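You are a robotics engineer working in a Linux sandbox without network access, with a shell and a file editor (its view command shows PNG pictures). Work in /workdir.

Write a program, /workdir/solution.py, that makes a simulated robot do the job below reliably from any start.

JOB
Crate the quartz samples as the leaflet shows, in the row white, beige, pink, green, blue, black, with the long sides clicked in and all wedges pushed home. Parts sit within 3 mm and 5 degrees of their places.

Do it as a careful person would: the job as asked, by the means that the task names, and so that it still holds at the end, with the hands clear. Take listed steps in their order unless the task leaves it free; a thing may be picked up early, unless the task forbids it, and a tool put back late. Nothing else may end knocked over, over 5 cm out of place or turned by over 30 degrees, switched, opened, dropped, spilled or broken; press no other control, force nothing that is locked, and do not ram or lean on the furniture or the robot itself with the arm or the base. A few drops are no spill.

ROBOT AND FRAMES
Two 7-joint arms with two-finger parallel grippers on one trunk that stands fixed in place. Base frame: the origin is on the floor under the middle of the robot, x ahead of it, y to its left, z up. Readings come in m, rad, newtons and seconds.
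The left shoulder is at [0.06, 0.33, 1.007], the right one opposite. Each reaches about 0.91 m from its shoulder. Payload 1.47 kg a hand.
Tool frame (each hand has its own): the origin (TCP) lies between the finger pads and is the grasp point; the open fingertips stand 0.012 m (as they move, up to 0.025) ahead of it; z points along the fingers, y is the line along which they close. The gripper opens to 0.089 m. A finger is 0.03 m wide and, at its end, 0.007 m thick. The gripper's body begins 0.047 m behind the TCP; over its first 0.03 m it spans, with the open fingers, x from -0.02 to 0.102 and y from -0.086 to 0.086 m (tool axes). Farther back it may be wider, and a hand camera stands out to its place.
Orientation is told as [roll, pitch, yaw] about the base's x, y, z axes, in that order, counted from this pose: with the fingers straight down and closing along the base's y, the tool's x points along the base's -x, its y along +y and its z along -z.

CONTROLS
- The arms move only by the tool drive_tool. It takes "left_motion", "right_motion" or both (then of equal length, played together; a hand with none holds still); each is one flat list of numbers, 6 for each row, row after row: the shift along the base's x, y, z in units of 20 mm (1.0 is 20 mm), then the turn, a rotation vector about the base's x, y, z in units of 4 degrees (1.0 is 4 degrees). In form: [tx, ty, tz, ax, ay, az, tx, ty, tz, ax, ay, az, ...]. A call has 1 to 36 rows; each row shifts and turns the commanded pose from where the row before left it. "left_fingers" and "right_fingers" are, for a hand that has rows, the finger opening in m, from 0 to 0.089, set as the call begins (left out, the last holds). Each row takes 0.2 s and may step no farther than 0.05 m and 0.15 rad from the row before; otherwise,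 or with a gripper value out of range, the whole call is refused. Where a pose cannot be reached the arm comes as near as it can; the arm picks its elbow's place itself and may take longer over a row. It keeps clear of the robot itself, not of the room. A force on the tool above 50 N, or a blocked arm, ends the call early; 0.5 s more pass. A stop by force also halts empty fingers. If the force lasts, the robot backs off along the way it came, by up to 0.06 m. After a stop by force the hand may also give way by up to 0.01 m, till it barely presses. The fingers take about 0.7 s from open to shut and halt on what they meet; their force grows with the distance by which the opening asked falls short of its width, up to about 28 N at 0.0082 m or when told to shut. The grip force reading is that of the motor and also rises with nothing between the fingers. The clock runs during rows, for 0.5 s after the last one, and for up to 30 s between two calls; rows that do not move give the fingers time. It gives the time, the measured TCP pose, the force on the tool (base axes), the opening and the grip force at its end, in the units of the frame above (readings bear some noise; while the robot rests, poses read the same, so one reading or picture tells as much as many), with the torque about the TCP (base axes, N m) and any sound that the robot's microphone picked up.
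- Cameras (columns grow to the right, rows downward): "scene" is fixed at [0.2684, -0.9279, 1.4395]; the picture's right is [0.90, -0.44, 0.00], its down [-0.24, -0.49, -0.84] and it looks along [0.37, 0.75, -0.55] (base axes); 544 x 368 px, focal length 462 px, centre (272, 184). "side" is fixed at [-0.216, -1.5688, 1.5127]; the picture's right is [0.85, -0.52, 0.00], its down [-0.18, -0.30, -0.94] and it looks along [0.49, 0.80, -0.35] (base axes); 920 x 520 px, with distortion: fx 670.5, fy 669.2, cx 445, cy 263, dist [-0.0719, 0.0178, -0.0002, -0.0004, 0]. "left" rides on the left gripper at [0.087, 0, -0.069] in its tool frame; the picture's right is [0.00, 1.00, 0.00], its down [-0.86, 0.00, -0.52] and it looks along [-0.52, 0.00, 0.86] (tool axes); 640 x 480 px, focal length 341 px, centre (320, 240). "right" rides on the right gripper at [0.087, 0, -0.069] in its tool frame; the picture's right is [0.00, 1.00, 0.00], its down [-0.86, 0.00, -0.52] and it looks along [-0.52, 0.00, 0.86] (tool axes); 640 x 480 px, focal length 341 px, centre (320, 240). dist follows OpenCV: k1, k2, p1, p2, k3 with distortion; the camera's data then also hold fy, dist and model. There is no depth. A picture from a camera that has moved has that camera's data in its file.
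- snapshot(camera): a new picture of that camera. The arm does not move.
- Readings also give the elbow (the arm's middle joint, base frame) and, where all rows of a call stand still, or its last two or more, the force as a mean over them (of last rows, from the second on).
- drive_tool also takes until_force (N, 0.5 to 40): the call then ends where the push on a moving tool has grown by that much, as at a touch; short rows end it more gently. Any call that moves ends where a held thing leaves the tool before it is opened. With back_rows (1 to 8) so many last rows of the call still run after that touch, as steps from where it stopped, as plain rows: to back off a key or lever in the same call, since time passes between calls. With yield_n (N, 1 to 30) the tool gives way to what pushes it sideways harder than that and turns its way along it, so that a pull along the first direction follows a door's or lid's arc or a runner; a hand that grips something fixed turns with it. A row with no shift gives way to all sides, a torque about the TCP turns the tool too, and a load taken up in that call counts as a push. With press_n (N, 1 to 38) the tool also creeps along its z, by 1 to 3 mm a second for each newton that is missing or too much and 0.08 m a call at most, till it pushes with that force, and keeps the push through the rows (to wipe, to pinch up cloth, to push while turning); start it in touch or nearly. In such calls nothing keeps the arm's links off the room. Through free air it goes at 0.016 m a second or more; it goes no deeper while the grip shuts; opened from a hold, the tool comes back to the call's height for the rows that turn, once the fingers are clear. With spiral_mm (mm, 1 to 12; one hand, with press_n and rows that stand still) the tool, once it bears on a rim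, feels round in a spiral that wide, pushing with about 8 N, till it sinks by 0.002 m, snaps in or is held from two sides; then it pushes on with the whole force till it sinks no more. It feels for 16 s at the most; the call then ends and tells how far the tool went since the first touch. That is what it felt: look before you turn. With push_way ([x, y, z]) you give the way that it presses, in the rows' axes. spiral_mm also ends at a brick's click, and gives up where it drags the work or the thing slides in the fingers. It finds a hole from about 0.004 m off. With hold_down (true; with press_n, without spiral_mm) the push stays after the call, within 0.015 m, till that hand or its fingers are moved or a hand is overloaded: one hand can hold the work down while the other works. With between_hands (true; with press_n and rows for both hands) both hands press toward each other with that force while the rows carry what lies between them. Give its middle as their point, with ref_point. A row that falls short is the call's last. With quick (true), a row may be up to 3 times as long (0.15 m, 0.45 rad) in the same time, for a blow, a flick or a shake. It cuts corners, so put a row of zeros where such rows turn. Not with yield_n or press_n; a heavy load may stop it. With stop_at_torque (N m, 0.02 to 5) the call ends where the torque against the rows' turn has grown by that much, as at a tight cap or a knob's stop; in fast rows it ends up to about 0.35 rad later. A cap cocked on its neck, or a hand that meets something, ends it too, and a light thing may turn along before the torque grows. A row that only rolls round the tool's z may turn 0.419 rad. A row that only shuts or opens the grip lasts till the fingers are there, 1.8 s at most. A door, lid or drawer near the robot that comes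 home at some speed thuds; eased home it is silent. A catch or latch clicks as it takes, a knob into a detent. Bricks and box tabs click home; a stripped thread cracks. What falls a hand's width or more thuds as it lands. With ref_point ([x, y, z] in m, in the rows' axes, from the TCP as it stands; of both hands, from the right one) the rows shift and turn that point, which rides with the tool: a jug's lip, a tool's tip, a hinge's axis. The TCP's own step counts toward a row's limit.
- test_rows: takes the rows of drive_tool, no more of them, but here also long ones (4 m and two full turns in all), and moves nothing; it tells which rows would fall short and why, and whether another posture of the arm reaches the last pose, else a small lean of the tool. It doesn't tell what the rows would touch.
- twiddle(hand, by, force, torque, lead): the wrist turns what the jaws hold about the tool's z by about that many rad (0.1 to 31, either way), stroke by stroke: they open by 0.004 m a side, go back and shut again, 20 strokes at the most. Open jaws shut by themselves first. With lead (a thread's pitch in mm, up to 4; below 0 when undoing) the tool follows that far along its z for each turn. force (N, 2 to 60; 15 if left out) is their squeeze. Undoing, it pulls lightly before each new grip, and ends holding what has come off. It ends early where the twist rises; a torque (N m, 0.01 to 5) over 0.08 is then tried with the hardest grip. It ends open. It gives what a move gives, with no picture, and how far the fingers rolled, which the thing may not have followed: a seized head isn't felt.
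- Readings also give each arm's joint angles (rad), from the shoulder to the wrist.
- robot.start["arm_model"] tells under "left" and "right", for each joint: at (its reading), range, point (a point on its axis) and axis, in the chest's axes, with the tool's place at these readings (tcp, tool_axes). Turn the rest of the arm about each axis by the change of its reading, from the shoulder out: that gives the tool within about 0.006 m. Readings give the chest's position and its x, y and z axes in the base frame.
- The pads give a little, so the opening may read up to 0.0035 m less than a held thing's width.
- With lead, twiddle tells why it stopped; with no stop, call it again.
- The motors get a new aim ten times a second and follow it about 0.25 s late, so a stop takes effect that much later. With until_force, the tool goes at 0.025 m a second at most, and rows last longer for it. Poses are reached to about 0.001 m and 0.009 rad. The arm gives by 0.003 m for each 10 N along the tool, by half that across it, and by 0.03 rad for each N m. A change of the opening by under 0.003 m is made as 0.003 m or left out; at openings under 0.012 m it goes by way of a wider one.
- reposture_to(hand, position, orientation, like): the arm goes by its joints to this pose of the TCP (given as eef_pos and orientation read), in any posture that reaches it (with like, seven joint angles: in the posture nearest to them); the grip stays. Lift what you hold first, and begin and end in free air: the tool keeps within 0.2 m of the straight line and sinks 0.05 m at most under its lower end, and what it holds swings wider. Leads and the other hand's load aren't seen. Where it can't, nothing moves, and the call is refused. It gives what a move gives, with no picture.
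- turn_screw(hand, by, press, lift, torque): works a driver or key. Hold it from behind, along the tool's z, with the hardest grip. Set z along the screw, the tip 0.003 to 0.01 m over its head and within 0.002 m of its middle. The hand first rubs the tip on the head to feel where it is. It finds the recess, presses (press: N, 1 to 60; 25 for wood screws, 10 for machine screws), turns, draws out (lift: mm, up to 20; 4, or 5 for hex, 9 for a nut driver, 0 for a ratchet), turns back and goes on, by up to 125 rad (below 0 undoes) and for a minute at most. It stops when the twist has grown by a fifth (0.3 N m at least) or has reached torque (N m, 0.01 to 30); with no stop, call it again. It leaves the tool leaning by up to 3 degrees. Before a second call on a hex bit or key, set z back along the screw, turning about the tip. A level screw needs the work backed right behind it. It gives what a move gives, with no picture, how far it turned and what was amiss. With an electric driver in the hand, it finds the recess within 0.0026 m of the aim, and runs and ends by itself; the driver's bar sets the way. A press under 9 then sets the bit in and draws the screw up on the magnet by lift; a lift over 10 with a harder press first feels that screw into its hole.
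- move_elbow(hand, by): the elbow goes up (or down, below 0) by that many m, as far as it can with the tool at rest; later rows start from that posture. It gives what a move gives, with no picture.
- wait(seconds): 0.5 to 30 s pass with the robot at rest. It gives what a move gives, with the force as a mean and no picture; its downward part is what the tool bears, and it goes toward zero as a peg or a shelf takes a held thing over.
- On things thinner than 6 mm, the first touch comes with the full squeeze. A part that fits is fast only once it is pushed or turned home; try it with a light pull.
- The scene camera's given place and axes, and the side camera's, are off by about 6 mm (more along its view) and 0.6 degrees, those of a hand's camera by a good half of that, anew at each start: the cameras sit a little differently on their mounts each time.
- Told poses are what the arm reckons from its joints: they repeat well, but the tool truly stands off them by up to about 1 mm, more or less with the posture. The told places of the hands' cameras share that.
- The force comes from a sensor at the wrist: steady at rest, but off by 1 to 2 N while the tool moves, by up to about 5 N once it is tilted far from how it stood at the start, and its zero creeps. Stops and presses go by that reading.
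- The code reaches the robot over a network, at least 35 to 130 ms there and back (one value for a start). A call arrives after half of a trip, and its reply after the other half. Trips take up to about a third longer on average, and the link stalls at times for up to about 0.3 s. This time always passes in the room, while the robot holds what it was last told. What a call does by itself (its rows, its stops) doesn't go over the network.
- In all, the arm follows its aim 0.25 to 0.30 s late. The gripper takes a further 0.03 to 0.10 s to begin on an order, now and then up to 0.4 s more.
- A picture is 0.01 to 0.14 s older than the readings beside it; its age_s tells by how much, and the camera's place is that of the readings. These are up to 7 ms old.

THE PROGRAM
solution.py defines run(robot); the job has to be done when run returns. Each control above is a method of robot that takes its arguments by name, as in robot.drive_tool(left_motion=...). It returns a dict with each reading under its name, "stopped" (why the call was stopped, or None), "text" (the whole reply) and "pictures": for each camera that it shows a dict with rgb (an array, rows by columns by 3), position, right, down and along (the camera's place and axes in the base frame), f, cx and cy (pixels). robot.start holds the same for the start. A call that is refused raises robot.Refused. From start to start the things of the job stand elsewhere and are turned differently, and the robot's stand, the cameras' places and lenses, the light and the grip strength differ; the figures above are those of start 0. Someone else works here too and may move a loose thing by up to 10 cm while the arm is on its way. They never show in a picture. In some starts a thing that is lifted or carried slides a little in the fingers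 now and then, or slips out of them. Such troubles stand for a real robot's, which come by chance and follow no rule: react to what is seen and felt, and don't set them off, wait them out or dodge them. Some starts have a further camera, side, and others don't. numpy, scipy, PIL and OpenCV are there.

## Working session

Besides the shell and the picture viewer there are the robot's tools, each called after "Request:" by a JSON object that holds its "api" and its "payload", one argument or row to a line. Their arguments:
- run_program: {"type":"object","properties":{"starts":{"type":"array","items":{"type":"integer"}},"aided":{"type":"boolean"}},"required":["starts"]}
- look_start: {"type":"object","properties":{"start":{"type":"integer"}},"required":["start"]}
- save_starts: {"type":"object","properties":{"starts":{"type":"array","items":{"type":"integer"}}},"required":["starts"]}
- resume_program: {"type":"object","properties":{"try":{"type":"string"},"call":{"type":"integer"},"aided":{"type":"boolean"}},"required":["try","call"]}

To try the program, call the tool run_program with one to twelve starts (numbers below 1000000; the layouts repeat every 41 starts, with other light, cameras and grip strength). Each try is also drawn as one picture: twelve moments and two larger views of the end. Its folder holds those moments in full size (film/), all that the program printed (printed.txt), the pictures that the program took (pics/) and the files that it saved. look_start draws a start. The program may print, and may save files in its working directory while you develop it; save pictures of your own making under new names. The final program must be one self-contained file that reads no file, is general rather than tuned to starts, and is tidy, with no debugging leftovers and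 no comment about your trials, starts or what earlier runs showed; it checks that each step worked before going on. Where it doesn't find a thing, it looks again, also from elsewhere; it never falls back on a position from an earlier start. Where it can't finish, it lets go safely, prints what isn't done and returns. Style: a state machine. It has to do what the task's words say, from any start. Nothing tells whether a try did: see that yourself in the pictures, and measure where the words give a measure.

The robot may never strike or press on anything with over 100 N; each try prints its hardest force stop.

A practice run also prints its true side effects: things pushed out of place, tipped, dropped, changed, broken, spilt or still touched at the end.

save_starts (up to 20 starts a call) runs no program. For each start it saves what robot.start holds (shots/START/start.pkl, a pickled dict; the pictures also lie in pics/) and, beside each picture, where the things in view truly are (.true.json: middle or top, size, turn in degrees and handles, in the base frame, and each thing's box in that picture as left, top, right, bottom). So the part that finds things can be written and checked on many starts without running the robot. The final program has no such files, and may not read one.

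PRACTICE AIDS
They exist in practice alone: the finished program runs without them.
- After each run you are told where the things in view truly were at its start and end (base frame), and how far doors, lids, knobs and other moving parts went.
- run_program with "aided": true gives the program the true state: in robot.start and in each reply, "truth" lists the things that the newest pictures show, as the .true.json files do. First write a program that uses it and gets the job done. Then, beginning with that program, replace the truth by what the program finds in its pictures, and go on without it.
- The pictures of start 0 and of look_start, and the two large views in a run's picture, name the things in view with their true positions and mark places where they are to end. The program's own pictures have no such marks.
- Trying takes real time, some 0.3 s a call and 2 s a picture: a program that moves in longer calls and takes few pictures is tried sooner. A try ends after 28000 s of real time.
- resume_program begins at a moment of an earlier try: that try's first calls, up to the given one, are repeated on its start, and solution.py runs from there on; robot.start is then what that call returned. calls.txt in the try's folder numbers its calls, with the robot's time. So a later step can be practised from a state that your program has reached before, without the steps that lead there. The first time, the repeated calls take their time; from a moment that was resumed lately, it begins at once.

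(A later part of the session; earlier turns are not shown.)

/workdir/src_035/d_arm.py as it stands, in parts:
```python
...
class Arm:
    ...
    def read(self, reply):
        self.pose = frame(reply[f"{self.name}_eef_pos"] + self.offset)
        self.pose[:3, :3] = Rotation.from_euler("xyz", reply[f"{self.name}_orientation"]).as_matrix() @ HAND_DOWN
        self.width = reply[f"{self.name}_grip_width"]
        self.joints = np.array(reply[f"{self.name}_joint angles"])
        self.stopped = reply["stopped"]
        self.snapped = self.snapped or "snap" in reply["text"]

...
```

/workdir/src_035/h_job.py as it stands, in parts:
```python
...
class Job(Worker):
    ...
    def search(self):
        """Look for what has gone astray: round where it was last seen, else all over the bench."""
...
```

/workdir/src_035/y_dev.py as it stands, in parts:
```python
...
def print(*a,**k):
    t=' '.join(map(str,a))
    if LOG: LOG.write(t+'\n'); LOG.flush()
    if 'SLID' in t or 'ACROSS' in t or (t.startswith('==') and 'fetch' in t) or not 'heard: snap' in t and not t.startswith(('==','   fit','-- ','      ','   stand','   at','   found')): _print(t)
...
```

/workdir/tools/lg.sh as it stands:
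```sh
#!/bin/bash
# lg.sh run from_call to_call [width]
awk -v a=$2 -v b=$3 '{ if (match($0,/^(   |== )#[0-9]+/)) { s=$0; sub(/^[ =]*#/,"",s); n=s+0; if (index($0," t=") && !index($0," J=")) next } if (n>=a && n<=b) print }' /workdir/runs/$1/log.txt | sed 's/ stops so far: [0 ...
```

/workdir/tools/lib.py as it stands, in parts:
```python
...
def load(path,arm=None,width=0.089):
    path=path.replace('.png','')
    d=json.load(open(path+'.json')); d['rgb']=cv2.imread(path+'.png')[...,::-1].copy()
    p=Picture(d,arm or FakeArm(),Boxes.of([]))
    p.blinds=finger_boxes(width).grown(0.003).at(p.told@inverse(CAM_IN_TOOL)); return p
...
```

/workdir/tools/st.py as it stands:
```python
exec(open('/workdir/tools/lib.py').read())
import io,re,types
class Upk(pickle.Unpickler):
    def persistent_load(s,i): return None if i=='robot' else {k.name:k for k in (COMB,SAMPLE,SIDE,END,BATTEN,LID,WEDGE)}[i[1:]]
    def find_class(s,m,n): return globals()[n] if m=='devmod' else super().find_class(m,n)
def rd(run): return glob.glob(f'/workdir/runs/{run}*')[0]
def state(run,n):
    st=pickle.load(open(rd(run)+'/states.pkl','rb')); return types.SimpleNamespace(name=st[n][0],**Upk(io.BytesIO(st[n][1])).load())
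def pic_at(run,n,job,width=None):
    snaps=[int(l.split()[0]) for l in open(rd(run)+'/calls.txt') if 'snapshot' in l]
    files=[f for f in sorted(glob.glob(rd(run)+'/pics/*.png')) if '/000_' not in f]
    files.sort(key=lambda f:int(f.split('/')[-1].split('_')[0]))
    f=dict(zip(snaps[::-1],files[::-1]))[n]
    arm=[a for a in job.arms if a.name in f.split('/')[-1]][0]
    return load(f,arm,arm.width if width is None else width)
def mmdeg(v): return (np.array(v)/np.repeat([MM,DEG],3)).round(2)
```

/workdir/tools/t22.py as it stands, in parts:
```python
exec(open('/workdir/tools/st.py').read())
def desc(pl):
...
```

```bash
cd /workdir; tools/lg.sh 037_start137 512 584 150 | grep -v "move_elbow" | cut -c1-150; grep snapshot runs/037_start137/calls.txt | awk '{print $1}' | tr '\n' ' ' | tail -c 400
```

```text
   #513 t=1389 r29  [ 675.5 -514.3  983. ] F=[-1.0, -1.6, 0.9] w=88.9  T=[0.24, -0.14, -0.01] J=[ -7  37 -16  64  10  80 138]
   #515 t=1395 r26  [ 621.6 -487.8  911.8] F=[-0.3, -1.2, 0.8] w=88.9  T=[0.18, 0.03, 0.07] J=[-19  12   3 122  -1  23   1]
   fit crate [0.3 0.1 0.9 0.  0.  0.3] share 0.47 n 2284 doubt [0.  0.  0.1 0.  0.  0. ] crate-station [ 0.3 -0.1  0.6  0.4]
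   found wedge 0.6 443
STOCK wedge False 0 [583.8 140.8 750.4] [0. 0. 1.]
-- choose 516
== #516 far left wedge: right tilt-32 lean0 tw0 x-1 z36 open42 cost3.1
   #517 t=1424 r33 fingers=0.042 [566.6 143.4 826.5] F=[0.2, -1.7, 0.6] w=41.6  T=[0.21, 0.09, 0.12] J=[ 32  43  21  88 -60  43  88]
   fit part [ 1.2  0.3  0.  -0.  -0.  -0.2] share 0.90 n 50 doubt [0.2 0.1 0.6 0.5 0.5 0.4]
-- grip 518
   #519 t=1425 r3  [576.8 142.3 809.8] F=[-0.1, -1.4, 0.8] w=41.6  T=[0.18, 0.07, 0.1] J=[ 32  46  19  86 -61  41  89]
   #520 t=1427 r8 force=4 [597.2 142.1 776.2] F=[0.2, -1.9, 0.8] w=41.6  T=[0.23, 0.11, 0.13] J=[ 33  52  18  81 -62  39  88]
   #521 t=1429 r3 fingers=0.0 [597.2 142.1 776.3] F=[0.3, -1.8, 0.9] w=17.9  T=[0.21, 0.13, 0.13] J=[ 33  52  18  81 -62  39  88]
   #522 t=1431 r6 force=20 [597.3 142.1 796.6] F=[0.1, -2.0, 0.8] w=17.9  T=[0.24, 0.1, 0.14] J=[ 32  50  19  82 -61  41  87]
-- carry 522
   #523 t=1432 r21  [596.6 142.8 970.8] F=[0.2, -1.5, 0.9] w=0.0 row 7 : the held thing left the tool T=[0.19, 0.11, 0.11] J=[ 29  37  27  77 -49  56 
Trouble in carry: stopped on the way: stopped in row 7 (right hand): the held thing left the tool; the commanded pose is now the measured one

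   ^ 523
-- recover 523
   #524 t=1436 r6 force=10 [ 596.2  142.4 1031.3] F=[0.5, -1.7, 0.4] w=0.0  T=[0.21, 0.12, 0.12] J=[ 30  35  28  70 -46  63  67]
-- search 524
   #525 t=1441 r22  [ 548.3 -559.  1069.9] F=[-0.7, -1.6, 0.9] w=0.0  T=[0.24, -0.07, 0.0] J=[-24  10  -2  89   2  79  -3]
   #526 t=1448 l31  [ 531.8   50.5 1028.5] F=[0.0, 1.4, 1.5] w=88.9  T=[-0.29, 0.03, -0.03] J=[  20   21   25   82  -29   89 -116]
   #528 t=1451 l15  [ 504.4   53.9 1022.7] F=[-0.3, 2.4, 1.9] w=88.9  T=[-0.42, 0.06, -0.13] J=[ 23   6  20 105 -29  70 -39]
   #530 t=1456 l17  [509.4 166.6 978.9] F=[-1.0, 2.5, 1.9] w=88.9  T=[-0.31, -0.02, -0.12] J=[ 14 -14   6 138   3  32  -2]
   #532 t=1461 l22  [ 611.5  245.6 1027.6] F=[-1.1, 0.6, 0.6] w=88.9  T=[-0.06, -0.16, 0.06] J=[ 3 21 -4 80 22 87 85]
   #534 t=1464 l15  [ 549.8  559.3 1069.8] F=[-0.8, 1.2, 1.1] w=88.9  T=[-0.18, -0.1, -0.01] J=[-16  10 -11  88   3  79  -4]
   #535 t=1472 r33  [ 525.   106.3 1043.3] F=[-0.6, -1.7, 0.9] w=0.0  T=[0.23, -0.06, 0.01] J=[  16   27   37   78  -18   69 -133]
   #536 t=1473 r2 fingers=0.089 [ 525.   106.2 1043.2] F=[-0.7, -1.9, 0.9] w=88.9  T=[0.25, -0.07, 0.02] J=[  16   27   37   78  -18   69 -133]
   #539 t=1480 r25  [525.6  91.6 978.6] F=[-0.2, -2.0, 1.2] w=88.9  T=[0.22, 0.04, 0.06] J=[ 41  14   2 106  -1  36   1]
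   fit crate [-1.2 -0.8 -1.6  0.  -0.  -0.5] share 0.55 n 1759 doubt [0.1 0.1 0.1 0.  0.  0. ] crate-station [-0.9 -0.9 -1.  -0.1]
   found wedge 0.59 558
STOCK wedge True 0 [539.7  89.  749.8] [-0. -1.  0.]
-- rescue 540
== #540 fetch wedge fetch-astray w22: left tilt-0 lean30 tw0 x0 z32 open46 cost7.2
   #541 t=1515 r21  [ 547.7 -557.5 1070.3] F=[-0.7, -1.8, 0.5] w=88.9  T=[0.26, -0.08, 0.01] J=[  5  11 -35  89   8  79  -7]
   #542 t=1521 l21 fingers=0.046 [470.9  57.5 805.5] F=[-0.3, 3.9, 3.3] w=46.0  T=[-0.42, 0.4, -0.51] J=[-57 -63 106 142 -32   0 116]
   fit part [-0.9  0.1  1.  -0.1  1.  -0. ] share 0.65 n 88 doubt [0.1 0.6 0.3 0.5 0.5 0.5]
-- grip 543
   #544 t=1522 l3  [486.4  59.3 795.8] F=[-0.4, 4.2, 3.2] w=46.0  T=[-0.42, 0.38, -0.55] J=[-60 -67 107 141 -31  -3 116]
   #545 t=1524 l9 force=4 [520.3  68.  776.5] F=[-0.6, 4.3, 3.4] w=46.0  T=[-0.43, 0.4, -0.57] J=[-68 -72 109 137 -30  -8 117]
   #546 t=1526 l3 fingers=0.0 [520.2  68.1 776.2] F=[-0.7, 4.2, 3.2] w=22.1  T=[-0.42, 0.34, -0.56] J=[-68 -73 109 137 -30  -9 117]
   #547 t=1528 l6 force=20 [520.2  68.2 796.7] F=[-0.5, 4.3, 3.2] w=22.1  T=[-0.42, 0.38, -0.56] J=[-67 -69 107 138 -31  -8 115]
-- carry 547
   #549 t=1538 l36  [505.   13.7 790.8] F=[0.6, 1.1, 1.1] w=22.1  T=[-0.24, 0.08, 0.04] J=[-115  -47  151   86   -2   71  -48]
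   fit crate [ 0.8 -0.1  0.4  0.   0.  -0.3] share 0.55 n 19 doubt [1.  1.1 0.4 0.  0.  0.6] crate-station [-0.1 -1.  -0.5 -0.4]
   fit hand 1 0.49 35 slid 0.56 33 [-0.2  0.1  2.6  0.  -5.2 -0. ] 
   #553 t=1545 r17  [ 578.7 -166.3  920.7] F=[-0.3, -1.8, 1.2] w=88.9  T=[0.03, -0.03, -0.09] J=[ 13  25 -17 102  57  80   6]
   #555 t=1550 r21  [ 548.4 -558.4 1070. ] F=[-0.6, -1.7, 1.0] w=88.9  T=[0.25, -0.07, 0.0] J=[  5  12 -35  89   8  79  -8]
   fit crate across [0.9 0.7 0.7 0.  0.  0. ] share 0.56 n 180 doubt [0.1 0.1 0.1 0.  0.  0.1] crate-station [-0.1 -0.3 -0.3 -0. ]
   fit hand 2 0.49 35 slid 0.56 33 [-0.2  0.1  2.6  0.  -5.2 -0. ] ACROSS
   SLID 555 None
   fit part [-0.1  4.2  0.4  5.2 -0.   0. ] share 0.56 n 33 doubt [1.7 0.4 1.2 0.1 1.6 0.2]
-- put_down 555
   #556 t=1553 l11 force=6 [505.5  11.9 775.5] F=[0.5, 1.0, 0.8] w=22.1 row 11 : FORCE T=[-0.2, 0.07, 0.04] J=[-116  -45  152   90    1   65  -50]
   at [-0.  -0.7  1.1 -0.   0.1 -0.1]
   at [-0.  -0.7  1.1 -0.   0.1 -0.1]
   #557 t=1555 l3 fingers=0.032 [504.8  12.3 775.3] F=[0.3, 1.2, 1.0] w=32.0  T=[-0.22, 0.05, 0.03] J=[-116  -45  152   91    1   65  -50]
   #558 t=1557 l7  [505.1 -13.1 829.8] F=[0.3, 1.3, 0.8] w=32.0  T=[-0.23, 0.05, 0.03] J=[-114  -44  150   83    2   74  -50]
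STOCK wedge False 0 [521.5  39.8 750.4] [0. 0. 1.]
   fit part [ 0.7 -1.2 -0.  -0.1  0.  -0.5] share 0.69 n 92 doubt [0.1 0.7 0.4 0.4 0.4 0.9]
-- inspect 559
   #561 t=1564 l24  [ 548.6  559.9 1070. ] F=[-0.9, 1.0, 0.9] w=32.0  T=[-0.15, -0.13, -0.01] J=[-152  -20  114   87   20   82  -16]
   #562 t=1567.0 reposture_to pos=[ 549.1  559.6 1069.6] left J=[-22  10  -5  88   2  79  -4] None
   #564 t=1574 r25  [ 614.8 -109.3 1089.6] F=[-0.3, -1.9, 0.6] w=88.9  T=[0.27, 0.0, 0.03] J=[  25   14   -4   82    1   72 -108]
   #566 t=1578 r20  [ 589.1 -124.  1019. ] F=[-0.2, -1.9, 0.7] w=88.9  T=[0.24, 0.04, 0.09] J=[ 29   1  -8 116   0  39   0]
   #568 t=1584 r25  [ 616.2 -115.7 1089.6] F=[-0.6, -1.9, 0.9] w=88.9  T=[0.27, -0.05, 0.03] J=[ 37  15 -19  83   6  71 141]
   fit crate [ 1.   0.9  0.9  0.  -0.   0. ] share 0.62 n 1389 doubt [0.1 0.1 0.1 0.  0.  0. ] crate-station [ 0.  -0.  -0.1 -0.1]
   fit part [ 0.1  0.2 -0.4  0.3  0.  -0.6] share 0.75 n 203 doubt [0.2 0.1 0.4 0.7 0.7 0.3]
   fit part [ 0.3 -0.1 -0.2 -0.2  0.2  0.2] share 0.67 n 209 doubt [0.1 0.1 0.4 0.6 0.6 0.4]
   fit part [ 2.   0.1 -0.1  0.  -0.  -0.1] share 0.05 n 206 doubt [0.3 0.8 0.9 1.  1.  1.6]
STOCK wedge True 22 [633.  -24.8 900. ] [-0.02  0.07  1.  ]
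Trouble in inspect: the near left wedge isn't in its place

   ^ 569
-- recover 569
-- search 569
   #570 t=1588 r8  [631.8 -23.2 979.5] F=[-0.6, -1.6, 0.8] w=88.9  T=[0.24, -0.07, -0.01] J=[ 37  38 -14  62   9  81 140]
   #572 t=1592 r19  [507.1 -15.6 931.4] F=[0.8, -1.5, 0.6] w=88.9  T=[0.18, 0.17, 0.13] J=[ 57   4 -16 129 -63  30 137]
   #574 t=1598 r22  [ 595.1  -30.5 1034.5] F=[-0.6, -1.6, 0.5] w=88.9  T=[0.23, -0.07, 0.02] J=[ 37  17 -10  88   3  63 -37]
   #576 t=1602 r18  [ 568.7 -130.5  930.2] F=[-0.2, -1.9, 1.0] w=88.9  T=[0.12, 0.05, 0.06] J=[  18    4   -3  129   65   31 -174]
   #578 t=1609 r30  [ 547.9 -558.4 1068.1] F=[-0.6, -1.6, 0.6] w=88.9  T=[0.24, -0.07, 0.0] J=[ -5  11 -24  89   6  79  -6]
   #579 t=1613 l19  [ 595.7  -16.2 1035.1] F=[-0.9, 1.9, 1.4] w=32.0  T=[-0.26, -0.09, -0.03] J=[ 15  24  24  79 -11  67 -28]
   #580 t=1615 l2 fingers=0.089 [ 595.7  -16.1 1034.9] F=[-0.9, 1.9, 1.5] w=88.9  T=[-0.27, -0.09, -0.03] J=[ 15  24  24  79 -11  67 -28]
   #582 t=1621 l28  [ 582.2   19.2 1027.7] F=[-1.1, 1.9, 1.5] w=88.9  T=[-0.26, -0.11, -0.03] J=[ 31  16   0  90   0  62 143]
   fit crate [-0.2 -0.1  0.4  0.  -0.   0. ] share 0.55 n 2646 doubt [0.  0.  0.1 0.  0.  0. ] crate-station [-0.2 -0.1  0.3 -0. ]
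   found wedge 0.72 483
STOCK wedge True 0 [535.8 -34.5 756.3] [-0.01 -0.02  1.  ]
-- rescue 583
== #583 fetch wedge fetch-astray w18: left tilt-16 lean0 tw0 x-3 z29 open42 cost4.2
   #584 t=1660 l36 fingers=0.042 [510.9 -55.  835.2] F=[-0.4, 1.8, 1.7] w=42.1  T=[-0.29, 0.0, -0.07] J=[ 22  30  25 104 -36  47 -39]
318 322 328 331 336 344 347 352 355 357 359 362 368 372 375 381 385 391 394 400 403 409 413 415 418 425 429 432 438 440 448 451 459 466 469 475 478 486 489 491 493 495 497 499 501 503 506 508 510 512 514 516 518 527 529 531 533 537 540 543 550 554 559 565 567 569 571 573 575 577 581 583 586 593 595 600 603 605 607 611 618 620 628 632 641 643 645 647 651 653 656 662 664 667 675 678 686 689 691 693 
```

```bash
cd /workdir; cat > tools/pics.py <<'E'
exec(open('/workdir/tools/st.py').read())
run=sys.argv[1]; ns=[int(a) for a in sys.argv[2:]]
st=pickle.load(open(rd(run)+'/states.pkl','rb')); J=state(run,list(st)[0])
ims=[]
for n in ns:
    im=np.ascontiguousarray(pic_at(run,n,J).rgb[...,::-1]); cv2.putText(im,str(n),(10,30),0,1,(0,0,255),2); ims.append(im)
c=3 if len(ims)>4 else 2
while len(ims)%c: ims.append(ims[0]*0)
im=np.vstack([np.hstack(ims[i:i+c]) for i in range(0,len(ims),c)])
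if c==3: im=cv2.resize(im,None,fx=0.75,fy=0.75,interpolation=cv2.INTER_AREA)
cv2.imwrite('/workdir/view/a.png',im)
E
python3 tools/pics.py 037_start137 527 537 540 543 554 559
```

```text
(no output)
```

View /workdir/view/a.png

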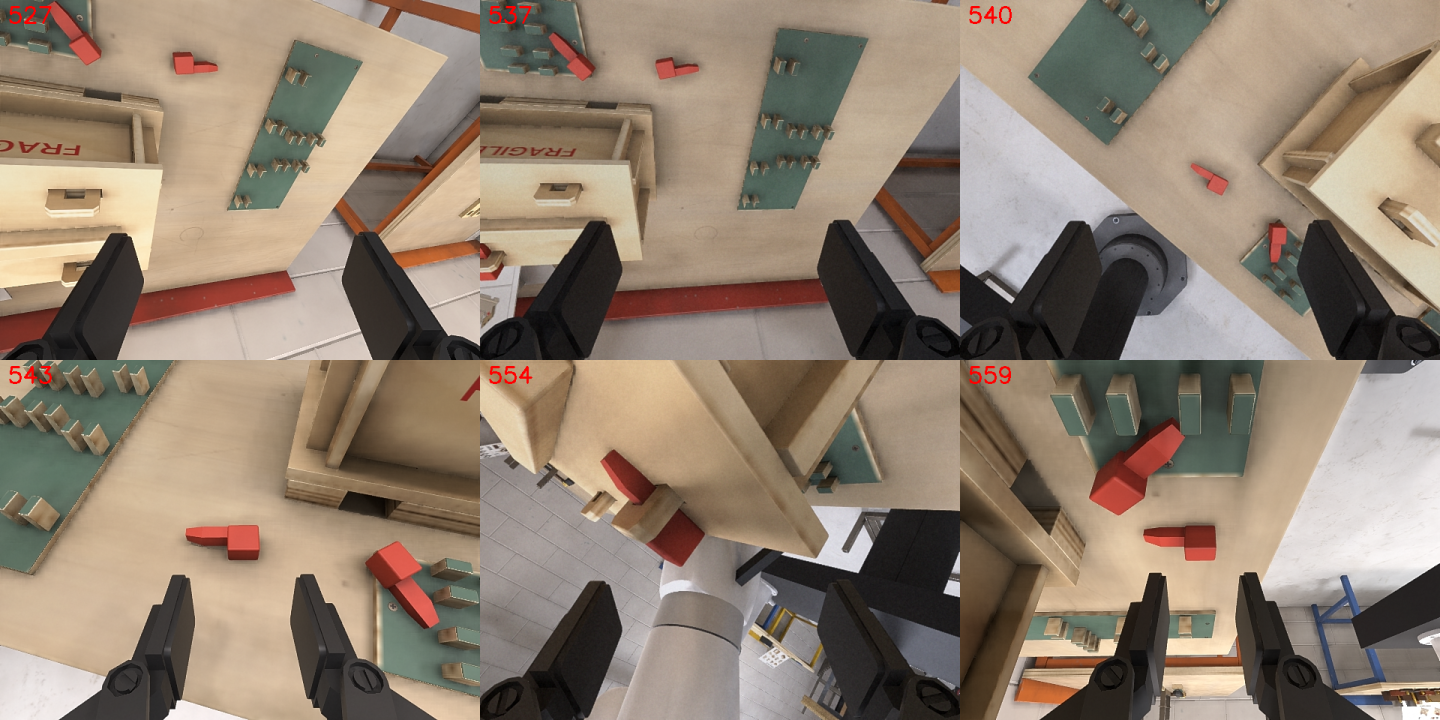

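```bash
cd /workdir; python3 tools/pics.py 037_start137 489 491 503 508 510 518; tools/lg.sh 037_start137 486 512 150 | cut -c1-150
```

```text
   #487 t=1324 l9  [536.5 111.4 910.3] F=[-1.2, 2.1, 1.7] w=23.9  T=[-0.25, -0.07, -0.09] J=[ 21   2   3 135  -1  19   1]
   #488 t=1325 l2 fingers=0.089 [536.5 111.3 910.2] F=[-1.2, 2.4, 1.8] w=88.9  T=[-0.28, -0.07, -0.11] J=[ 21   2   3 135  -1  19   1]
   #490 t=1331 l27  [548.8  -7.2 961.9] F=[-0.1, 1.8, 1.8] w=88.9  T=[-0.35, 0.03, -0.05] J=[  29   31   19   78  -30   82 -116]
   #492 t=1338 l28  [739.3  76.9 971.4] F=[-1.3, 2.2, 1.8] w=88.9  T=[-0.27, -0.07, -0.11] J=[20 34  0 78  0 44  0]
   #494 t=1343 l23  [712.9  99.7 956.1] F=[-1.4, 2.3, 2.1] w=88.9  T=[-0.29, -0.06, -0.11] J=[ 42  31 -28  89  22  40 130]
   #496 t=1348 l21  [720.2 348.1 911. ] F=[-1.0, 2.5, 2.1] w=88.9  T=[-0.35, 0.0, -0.16] J=[  6  25  -8 102   6  29  -4]
   #498 t=1354 l24  [730.3 336.  974.9] F=[-0.9, 1.6, 1.7] w=88.9  T=[-0.25, -0.08, -0.06] J=[ -13   32   18   76  -12   61 -137]
   #500 t=1356 l8  [598.3 267.1 961.5] F=[0.0, 1.2, 1.2] w=88.9  T=[-0.24, 0.01, 0.0] J=[   2   20   16   94  -27   77 -114]
   #502 t=1362 l27  [529.9 363.6 910. ] F=[-1.1, 2.7, 2.3] w=88.9  T=[-0.39, 0.0, -0.17] J=[ -7  -8   3 145   1  19  -1]
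   #504 t=1365 l10  [ 548.4  559.6 1069.8] F=[-0.5, 1.2, 0.9] w=88.9  T=[-0.18, -0.06, -0.02] J=[-17  10  -9  89   3  79  -4]
   #505 t=1368 r13  [ 530.6 -232.4  910.2] F=[-0.1, -1.7, 0.8] w=88.9  T=[0.23, 0.05, 0.09] J=[  5  -6   7 143   1  19  -1]
   #507 t=1374 r27  [ 608.8 -322.1  962. ] F=[-0.7, -1.6, 0.9] w=88.9  T=[0.17, -0.1, -0.08] J=[ -3  21  -6  92  23  77 117]
   #509 t=1377 r8  [ 761.3 -229.6  975. ] F=[-0.4, -1.7, 0.6] w=88.9  T=[0.23, -0.02, 0.03] J=[ 13  42  -9  60   7  67 140]
   #511 t=1383 r25  [ 744.6 -221.8  970.4] F=[-0.1, -1.8, 0.7] w=88.9  T=[0.23, 0.04, 0.09] J=[ -3  28  15  88 -11  41   7]
```

View /workdir/view/a.png

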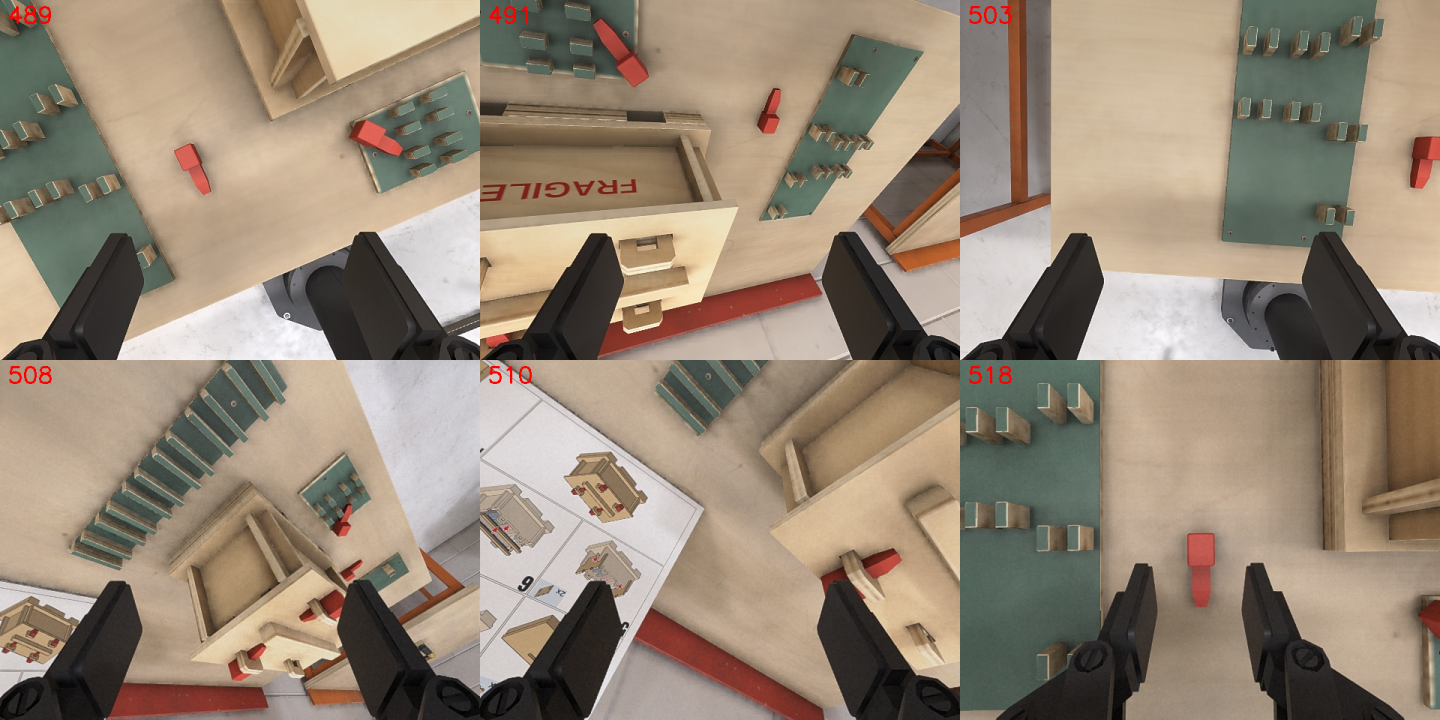

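```bash
cd /workdir; ls runs/037_start137/pics | head -6; ls runs/037_start137/film; sed -n '470,488p' runs/037_start137/calls.txt | cut -c1-100; tools/lg.sh 036_start137 470 486 150; python3 - <<'E'
import cv2,glob,numpy as np
a=sorted(glob.glob('/workdir/runs/037_start137/pics/*.png'))[0]; b=sorted(glob.glob('/workdir/runs/036_start137/pics/*.png'))[-1]; print(a,b)
cv2.imwrite('/workdir/view/a.png',np.hstack([cv2.imread(a),cv2.imread(b)]))
E
```

```text
540_left.json
540_left.png
543_left.json
543_left.png
545_left.json
545_left.png
00_880s.png
01_929s.png
02_1041s.png
03_1101s.png
04_1159s.png
05_1290s.png
06_1362s.png
07_1515s.png
08_1598s.png
09_1684s.png
10_1871s.png
11_1965s.png
470 1290.1 s drive_tool
471 1292.5 s drive_tool
472 1293.9 s drive_tool
473 1295.8 s drive_tool
474 1300.3 s drive_tool
475 1300.4 s snapshot
476 1304.9 s drive_tool
477 1306.5 s drive_tool
478 1306.6 s snapshot
479 1311.5 s drive_tool
480 1313.6 s drive_tool
481 1314.9 s drive_tool
482 1316.1 s drive_tool
483 1317.6 s drive_tool
484 1319.0 s drive_tool
485 1320.8 s drive_tool
486 1320.9 s snapshot
487 1323.5 s drive_tool
488 1324.9 s drive_tool
   #470 t=1290 l3  [666.3 146.6 808.7] F=[-0.7, 1.4, 1.3] w=41.6  T=[-0.22, -0.07, -0.03] J=[19 37 -1 95 -4 41 28]
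   #471 t=1293 l9 force=4 [671.8 148.  767.8] F=[-0.9, 1.0, 1.3] w=41.6  T=[-0.16, -0.1, -0.02] J=[19 42 -1 93 -4 37 28]
   #472 t=1294 l3 fingers=0.0 [672.  148.  767.7] F=[-0.7, 1.1, 1.4] w=17.9  T=[-0.16, -0.06, -0.03] J=[18 42 -1 93 -4 38 27]
   #473 t=1296 l6 force=20 [671.5 147.9 788. ] F=[-0.7, 1.4, 1.0] w=17.9  T=[-0.22, -0.08, -0.04] J=[18 40 -1 93 -4 40 27]
-- carry 473
   #474 t=1300 l19  [561.3 -25.4 936.5] F=[-0.7, 1.4, 1.3] w=17.9  T=[-0.21, -0.07, -0.03] J=[33 25  5 91 -8 58 41]
   fit crate [-0.3 -0.2 -0.2  0.  -0.   0.1] share 0.66 n 95 doubt [0.1 0.1 0.2 0.  0.  0.1] crate-station [ 0.  -0.4  0.   0.1]
   fit hand 1 0.43 69 slid 0.8 59 [ 0.1  0.6  1.4 -0.  -2.5  0.1] 
   #476 t=1305 r17  [ 601.  -114.8 1023.6] F=[-0.2, -1.6, 1.5] w=23.9  T=[-0.01, -0.04, -0.08] J=[ 3 24  2 86 45 83 36]
   #477 t=1307 r2 fingers=0.089 [ 601.  -114.8 1023.7] F=[-0.3, -1.6, 1.6] w=88.9  T=[-0.02, -0.05, -0.09] J=[ 3 24  2 86 45 83 36]
   #479 t=1312 r21  [ 549.1 -559.3 1069.1] F=[-0.7, -1.3, 1.0] w=88.9  T=[0.19, -0.09, 0.0] J=[-14  11 -13  88   4  80  -5]
   fit crate across [-0.4 -0.1  0.1  0.   0.  -0. ] share 0.69 n 142 doubt [0.1 0.4 0.3 0.  0.  0.1] crate-station [-0.3 -0.6  0.1  0.1]
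   fit hand 2 0.32 156 slid 0.64 154 [ 0.2  0.6  1.3 -0.  -1.9  0. ] ACROSS
   SLID 479 near left wedge
   fit part [-0.5 -0.6 -1.5 -0.   1.9 -0. ] share 0.64 n 154 doubt [0.3 0.1 0.3 0.1 0.5 0.2]
-- push_in 479
   #480 t=1314 l5 force=6 [564.3 -24.7 920.8] F=[-0.8, 1.7, 1.4] w=17.9  T=[-0.25, -0.07, -0.04] J=[ 33  25   4  94 -10  54  43]
   #481 t=1316 l5 force=6 [578.  -25.4 918.1] F=[-0.6, 1.5, 1.4] w=17.9  T=[-0.23, -0.05, -0.04] J=[ 33  27   4  91 -10  54  42]
   #482 t=1317 l5 force=6 [590.9 -25.  918.7] F=[-1.0, 1.0, 0.1] w=17.9  T=[-0.24, -0.01, -0.05] J=[ 33  29   4  88 -10  55  41]
   #483 t=1320 l9 force=6 [597.  -25.  918.9] F=[-1.6, 1.3, 1.0] w=17.9 row 9 : FORCE T=[-0.21, -0.07, -0.05] J=[32 30  4 86 -9 56 40]
   at [ 0.7  0.2  0.6 -0.   0.2 -0.1]
   at [ 0.7  0.2  0.6 -0.   0.2 -0.1]
-- release 483
   #484 t=1321 l3 fingers=0.024 [597.  -24.9 918.9] F=[-1.1, 1.4, 1.5] w=23.9  T=[-0.21, -0.12, -0.04] J=[32 30  4 86 -9 56 40]
   #485 t=1323 l6  [587.4 -24.7 977.9] F=[-0.8, 1.3, 1.5] w=23.9  T=[-0.2, -0.08, -0.04] J=[32 26  4 82 -9 64 40]
-- check 485
   fit crate [-0.1  0.2 -0.3  0.  -0.   0. ] share 0.63 n 190 doubt [0.1 0.1 0.2 0.  0.  0.1] crate-station [-0.  -0.2 -0.3  0.1]
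   fit part [ 0.8  0.1 -0.1  0.   0.  -0.3] share 0.89 n 42 doubt [0.2 0.1 0.6 0.9 1.  0.5]
-- choose 486
-- search 486
STOP: lost
Not done: far left wedge.
real 450.6175193786621
/workdir/runs/037_start137/pics/540_left.png /workdir/runs/036_start137/pics/539_left.png
```

View /workdir/view/a.png

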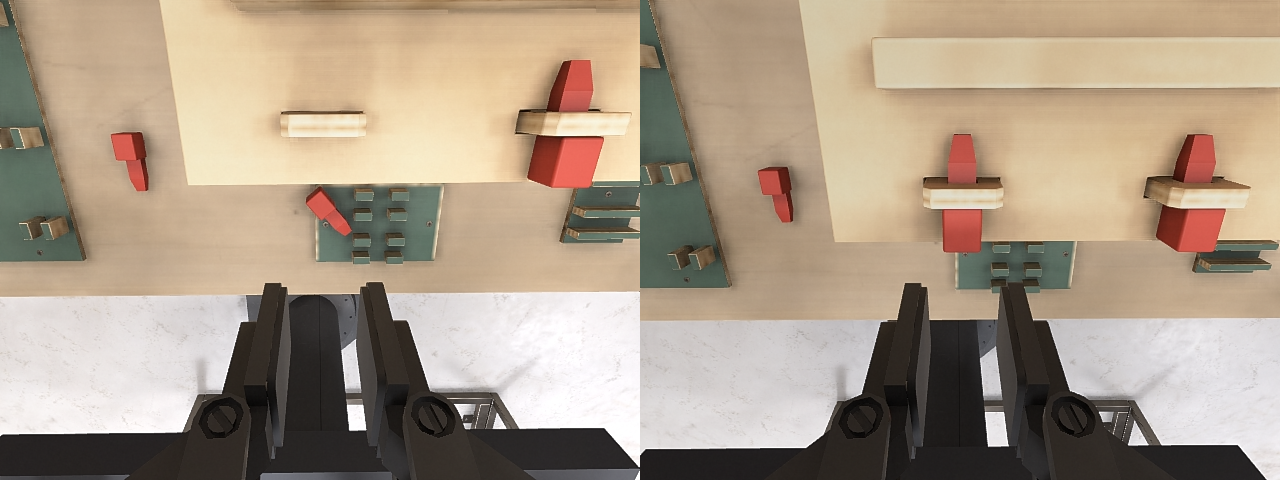

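```bash
cd /workdir; python3 - <<'E'
import glob,re
for r in sorted(glob.glob('runs/02[2-9]*')+glob.glob('runs/03*')):
    try: L=open(r+'/log.txt').read().split('\n')
    except: continue
    last='';out=[];n=0
    for l in L:
        if l.startswith(('==','-- ')): last=l if l.startswith('==') else last; st=l
        m=re.search(r'#(\d+) t=.* J=\[([-\d ]+)\]',l)
        if m:
            J=list(map(int,m.group(2).split())); n+=1
            if abs(J[2])>60 or J[5]<8: out.append((m.group(1),st[:34],J[2],J[5]))
    print(r,n,len(out),out[:3])
E
```

```text
runs/022_start0 149 7 [('65', '== #62 fetch wedge: left tilt0 lea', 12, -1), ('66', '== #62 fetch wedge: left tilt0 lea', 12, -1), ('68', '-- grip 67', 6, 3)]
runs/022_start12 235 16 [('49', '-- carry 48', -48, 3), ('50', '-- put_down 49', -47, 5), ('51', '-- put_down 49', -47, 5)]
runs/022_start38 233 36 [('46', '-- carry 45', -19, -2), ('47', '-- put_down 46', -19, -2), ('48', '-- put_down 46', -18, -3)]
runs/022_start8 307 0 []
runs/023_start40 3 0 []
runs/023_start53 3 0 []
runs/023_start55 3 0 []
runs/023_start63 3 0 []
runs/023_start71 3 0 []
runs/023_start79 3 0 []
runs/024_start40 154 0 []
runs/025_start40 32 0 []
runs/026_start40 53 6 [('227', '-- search 223', -1, 6), ('245', '-- carry 244', 22, 7), ('246', '-- carry 244', -114, -17)]
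runs/027_start25 214 4 [('60', '-- carry 59', 18, 0), ('61', '-- put_down 60', 18, -1), ('62', '-- put_down 60', 18, -1)]
runs/028_start25 9 0 []
runs/029_start25 258 15 [('331', '-- carry 330', -99, 37), ('333', '-- carry 330', 48, 7), ('334', '-- carry 330', 77, -14)]
runs/030_start83 286 0 []
runs/031_start83 254 1 [('380', '== #379 lid fetch-astray w17: righ', -65, 82)]
runs/032_start83 160 9 [('353', '-- carry 349', -4, 6), ('354', '-- carry 349', -18, -36), ('493', '== #492 near left wedge fetch-astr', -87, 10)]
runs/033_start100 337 9 [('88', '== #86 fetch wedge: right tilt-0 l', -22, 5), ('90', '-- grip 89', -21, 4), ('92', '-- grip 89', -15, 7)]
runs/033_start104 314 9 [('49', '-- calibrate 34', -67, 48), ('115', '-- calibrate 100', -69, 49), ('117', '-- calibrate 100', -63, 47)]
runs/033_start96 852 23 [('306', '== #305 fetch batten: right tilt50', 47, 3), ('308', '-- grip 307', 46, 4), ('309', '-- grip 307', 45, 7)]
runs/033_start97 319 1 [('181', '-- carry 177', 0, -9)]
runs/034_start96 95 6 [('571', '-- lower 568', 5, -4), ('572', '-- lower 568', 5, -4), ('590', '-- lower 568', 7, 3)]
runs/035_start101 317 24 [('40', '== #37 fetch batten: left tilt-50 ', 24, -3), ('42', '-- grip 41', 21, -1), ('43', '-- grip 41', 13, 3)]
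runs/035_start114 317 18 [('69', '-- carry 68', -32, -1), ('70', '-- put_down 69', -29, -3), ('71', '-- put_down 69', -29, -3)]
runs/035_start137 337 23 [('207', '== #204 far long side: left tilt40', 5, -2), ('209', '-- grip 208', 7, -2), ('210', '-- grip 208', 6, -1)]
runs/035_start145 368 3 [('24', '-- calibrate 2', -64, 82), ('226', '-- lower 223', 70, -3), ('227', '-- lower 223', 70, -3)]
runs/036_start137 131 13 [('330', '-- carry 326', 80, 39), ('332', '-- carry 326', 61, 58), ('382', '-- carry 379', 14, -1)]
runs/037_start137 146 12 [('542', '== #540 fetch wedge fetch-astray w', 106, 0), ('544', '-- grip 543', 107, -3), ('545', '-- grip 543', 109, -8)]
```

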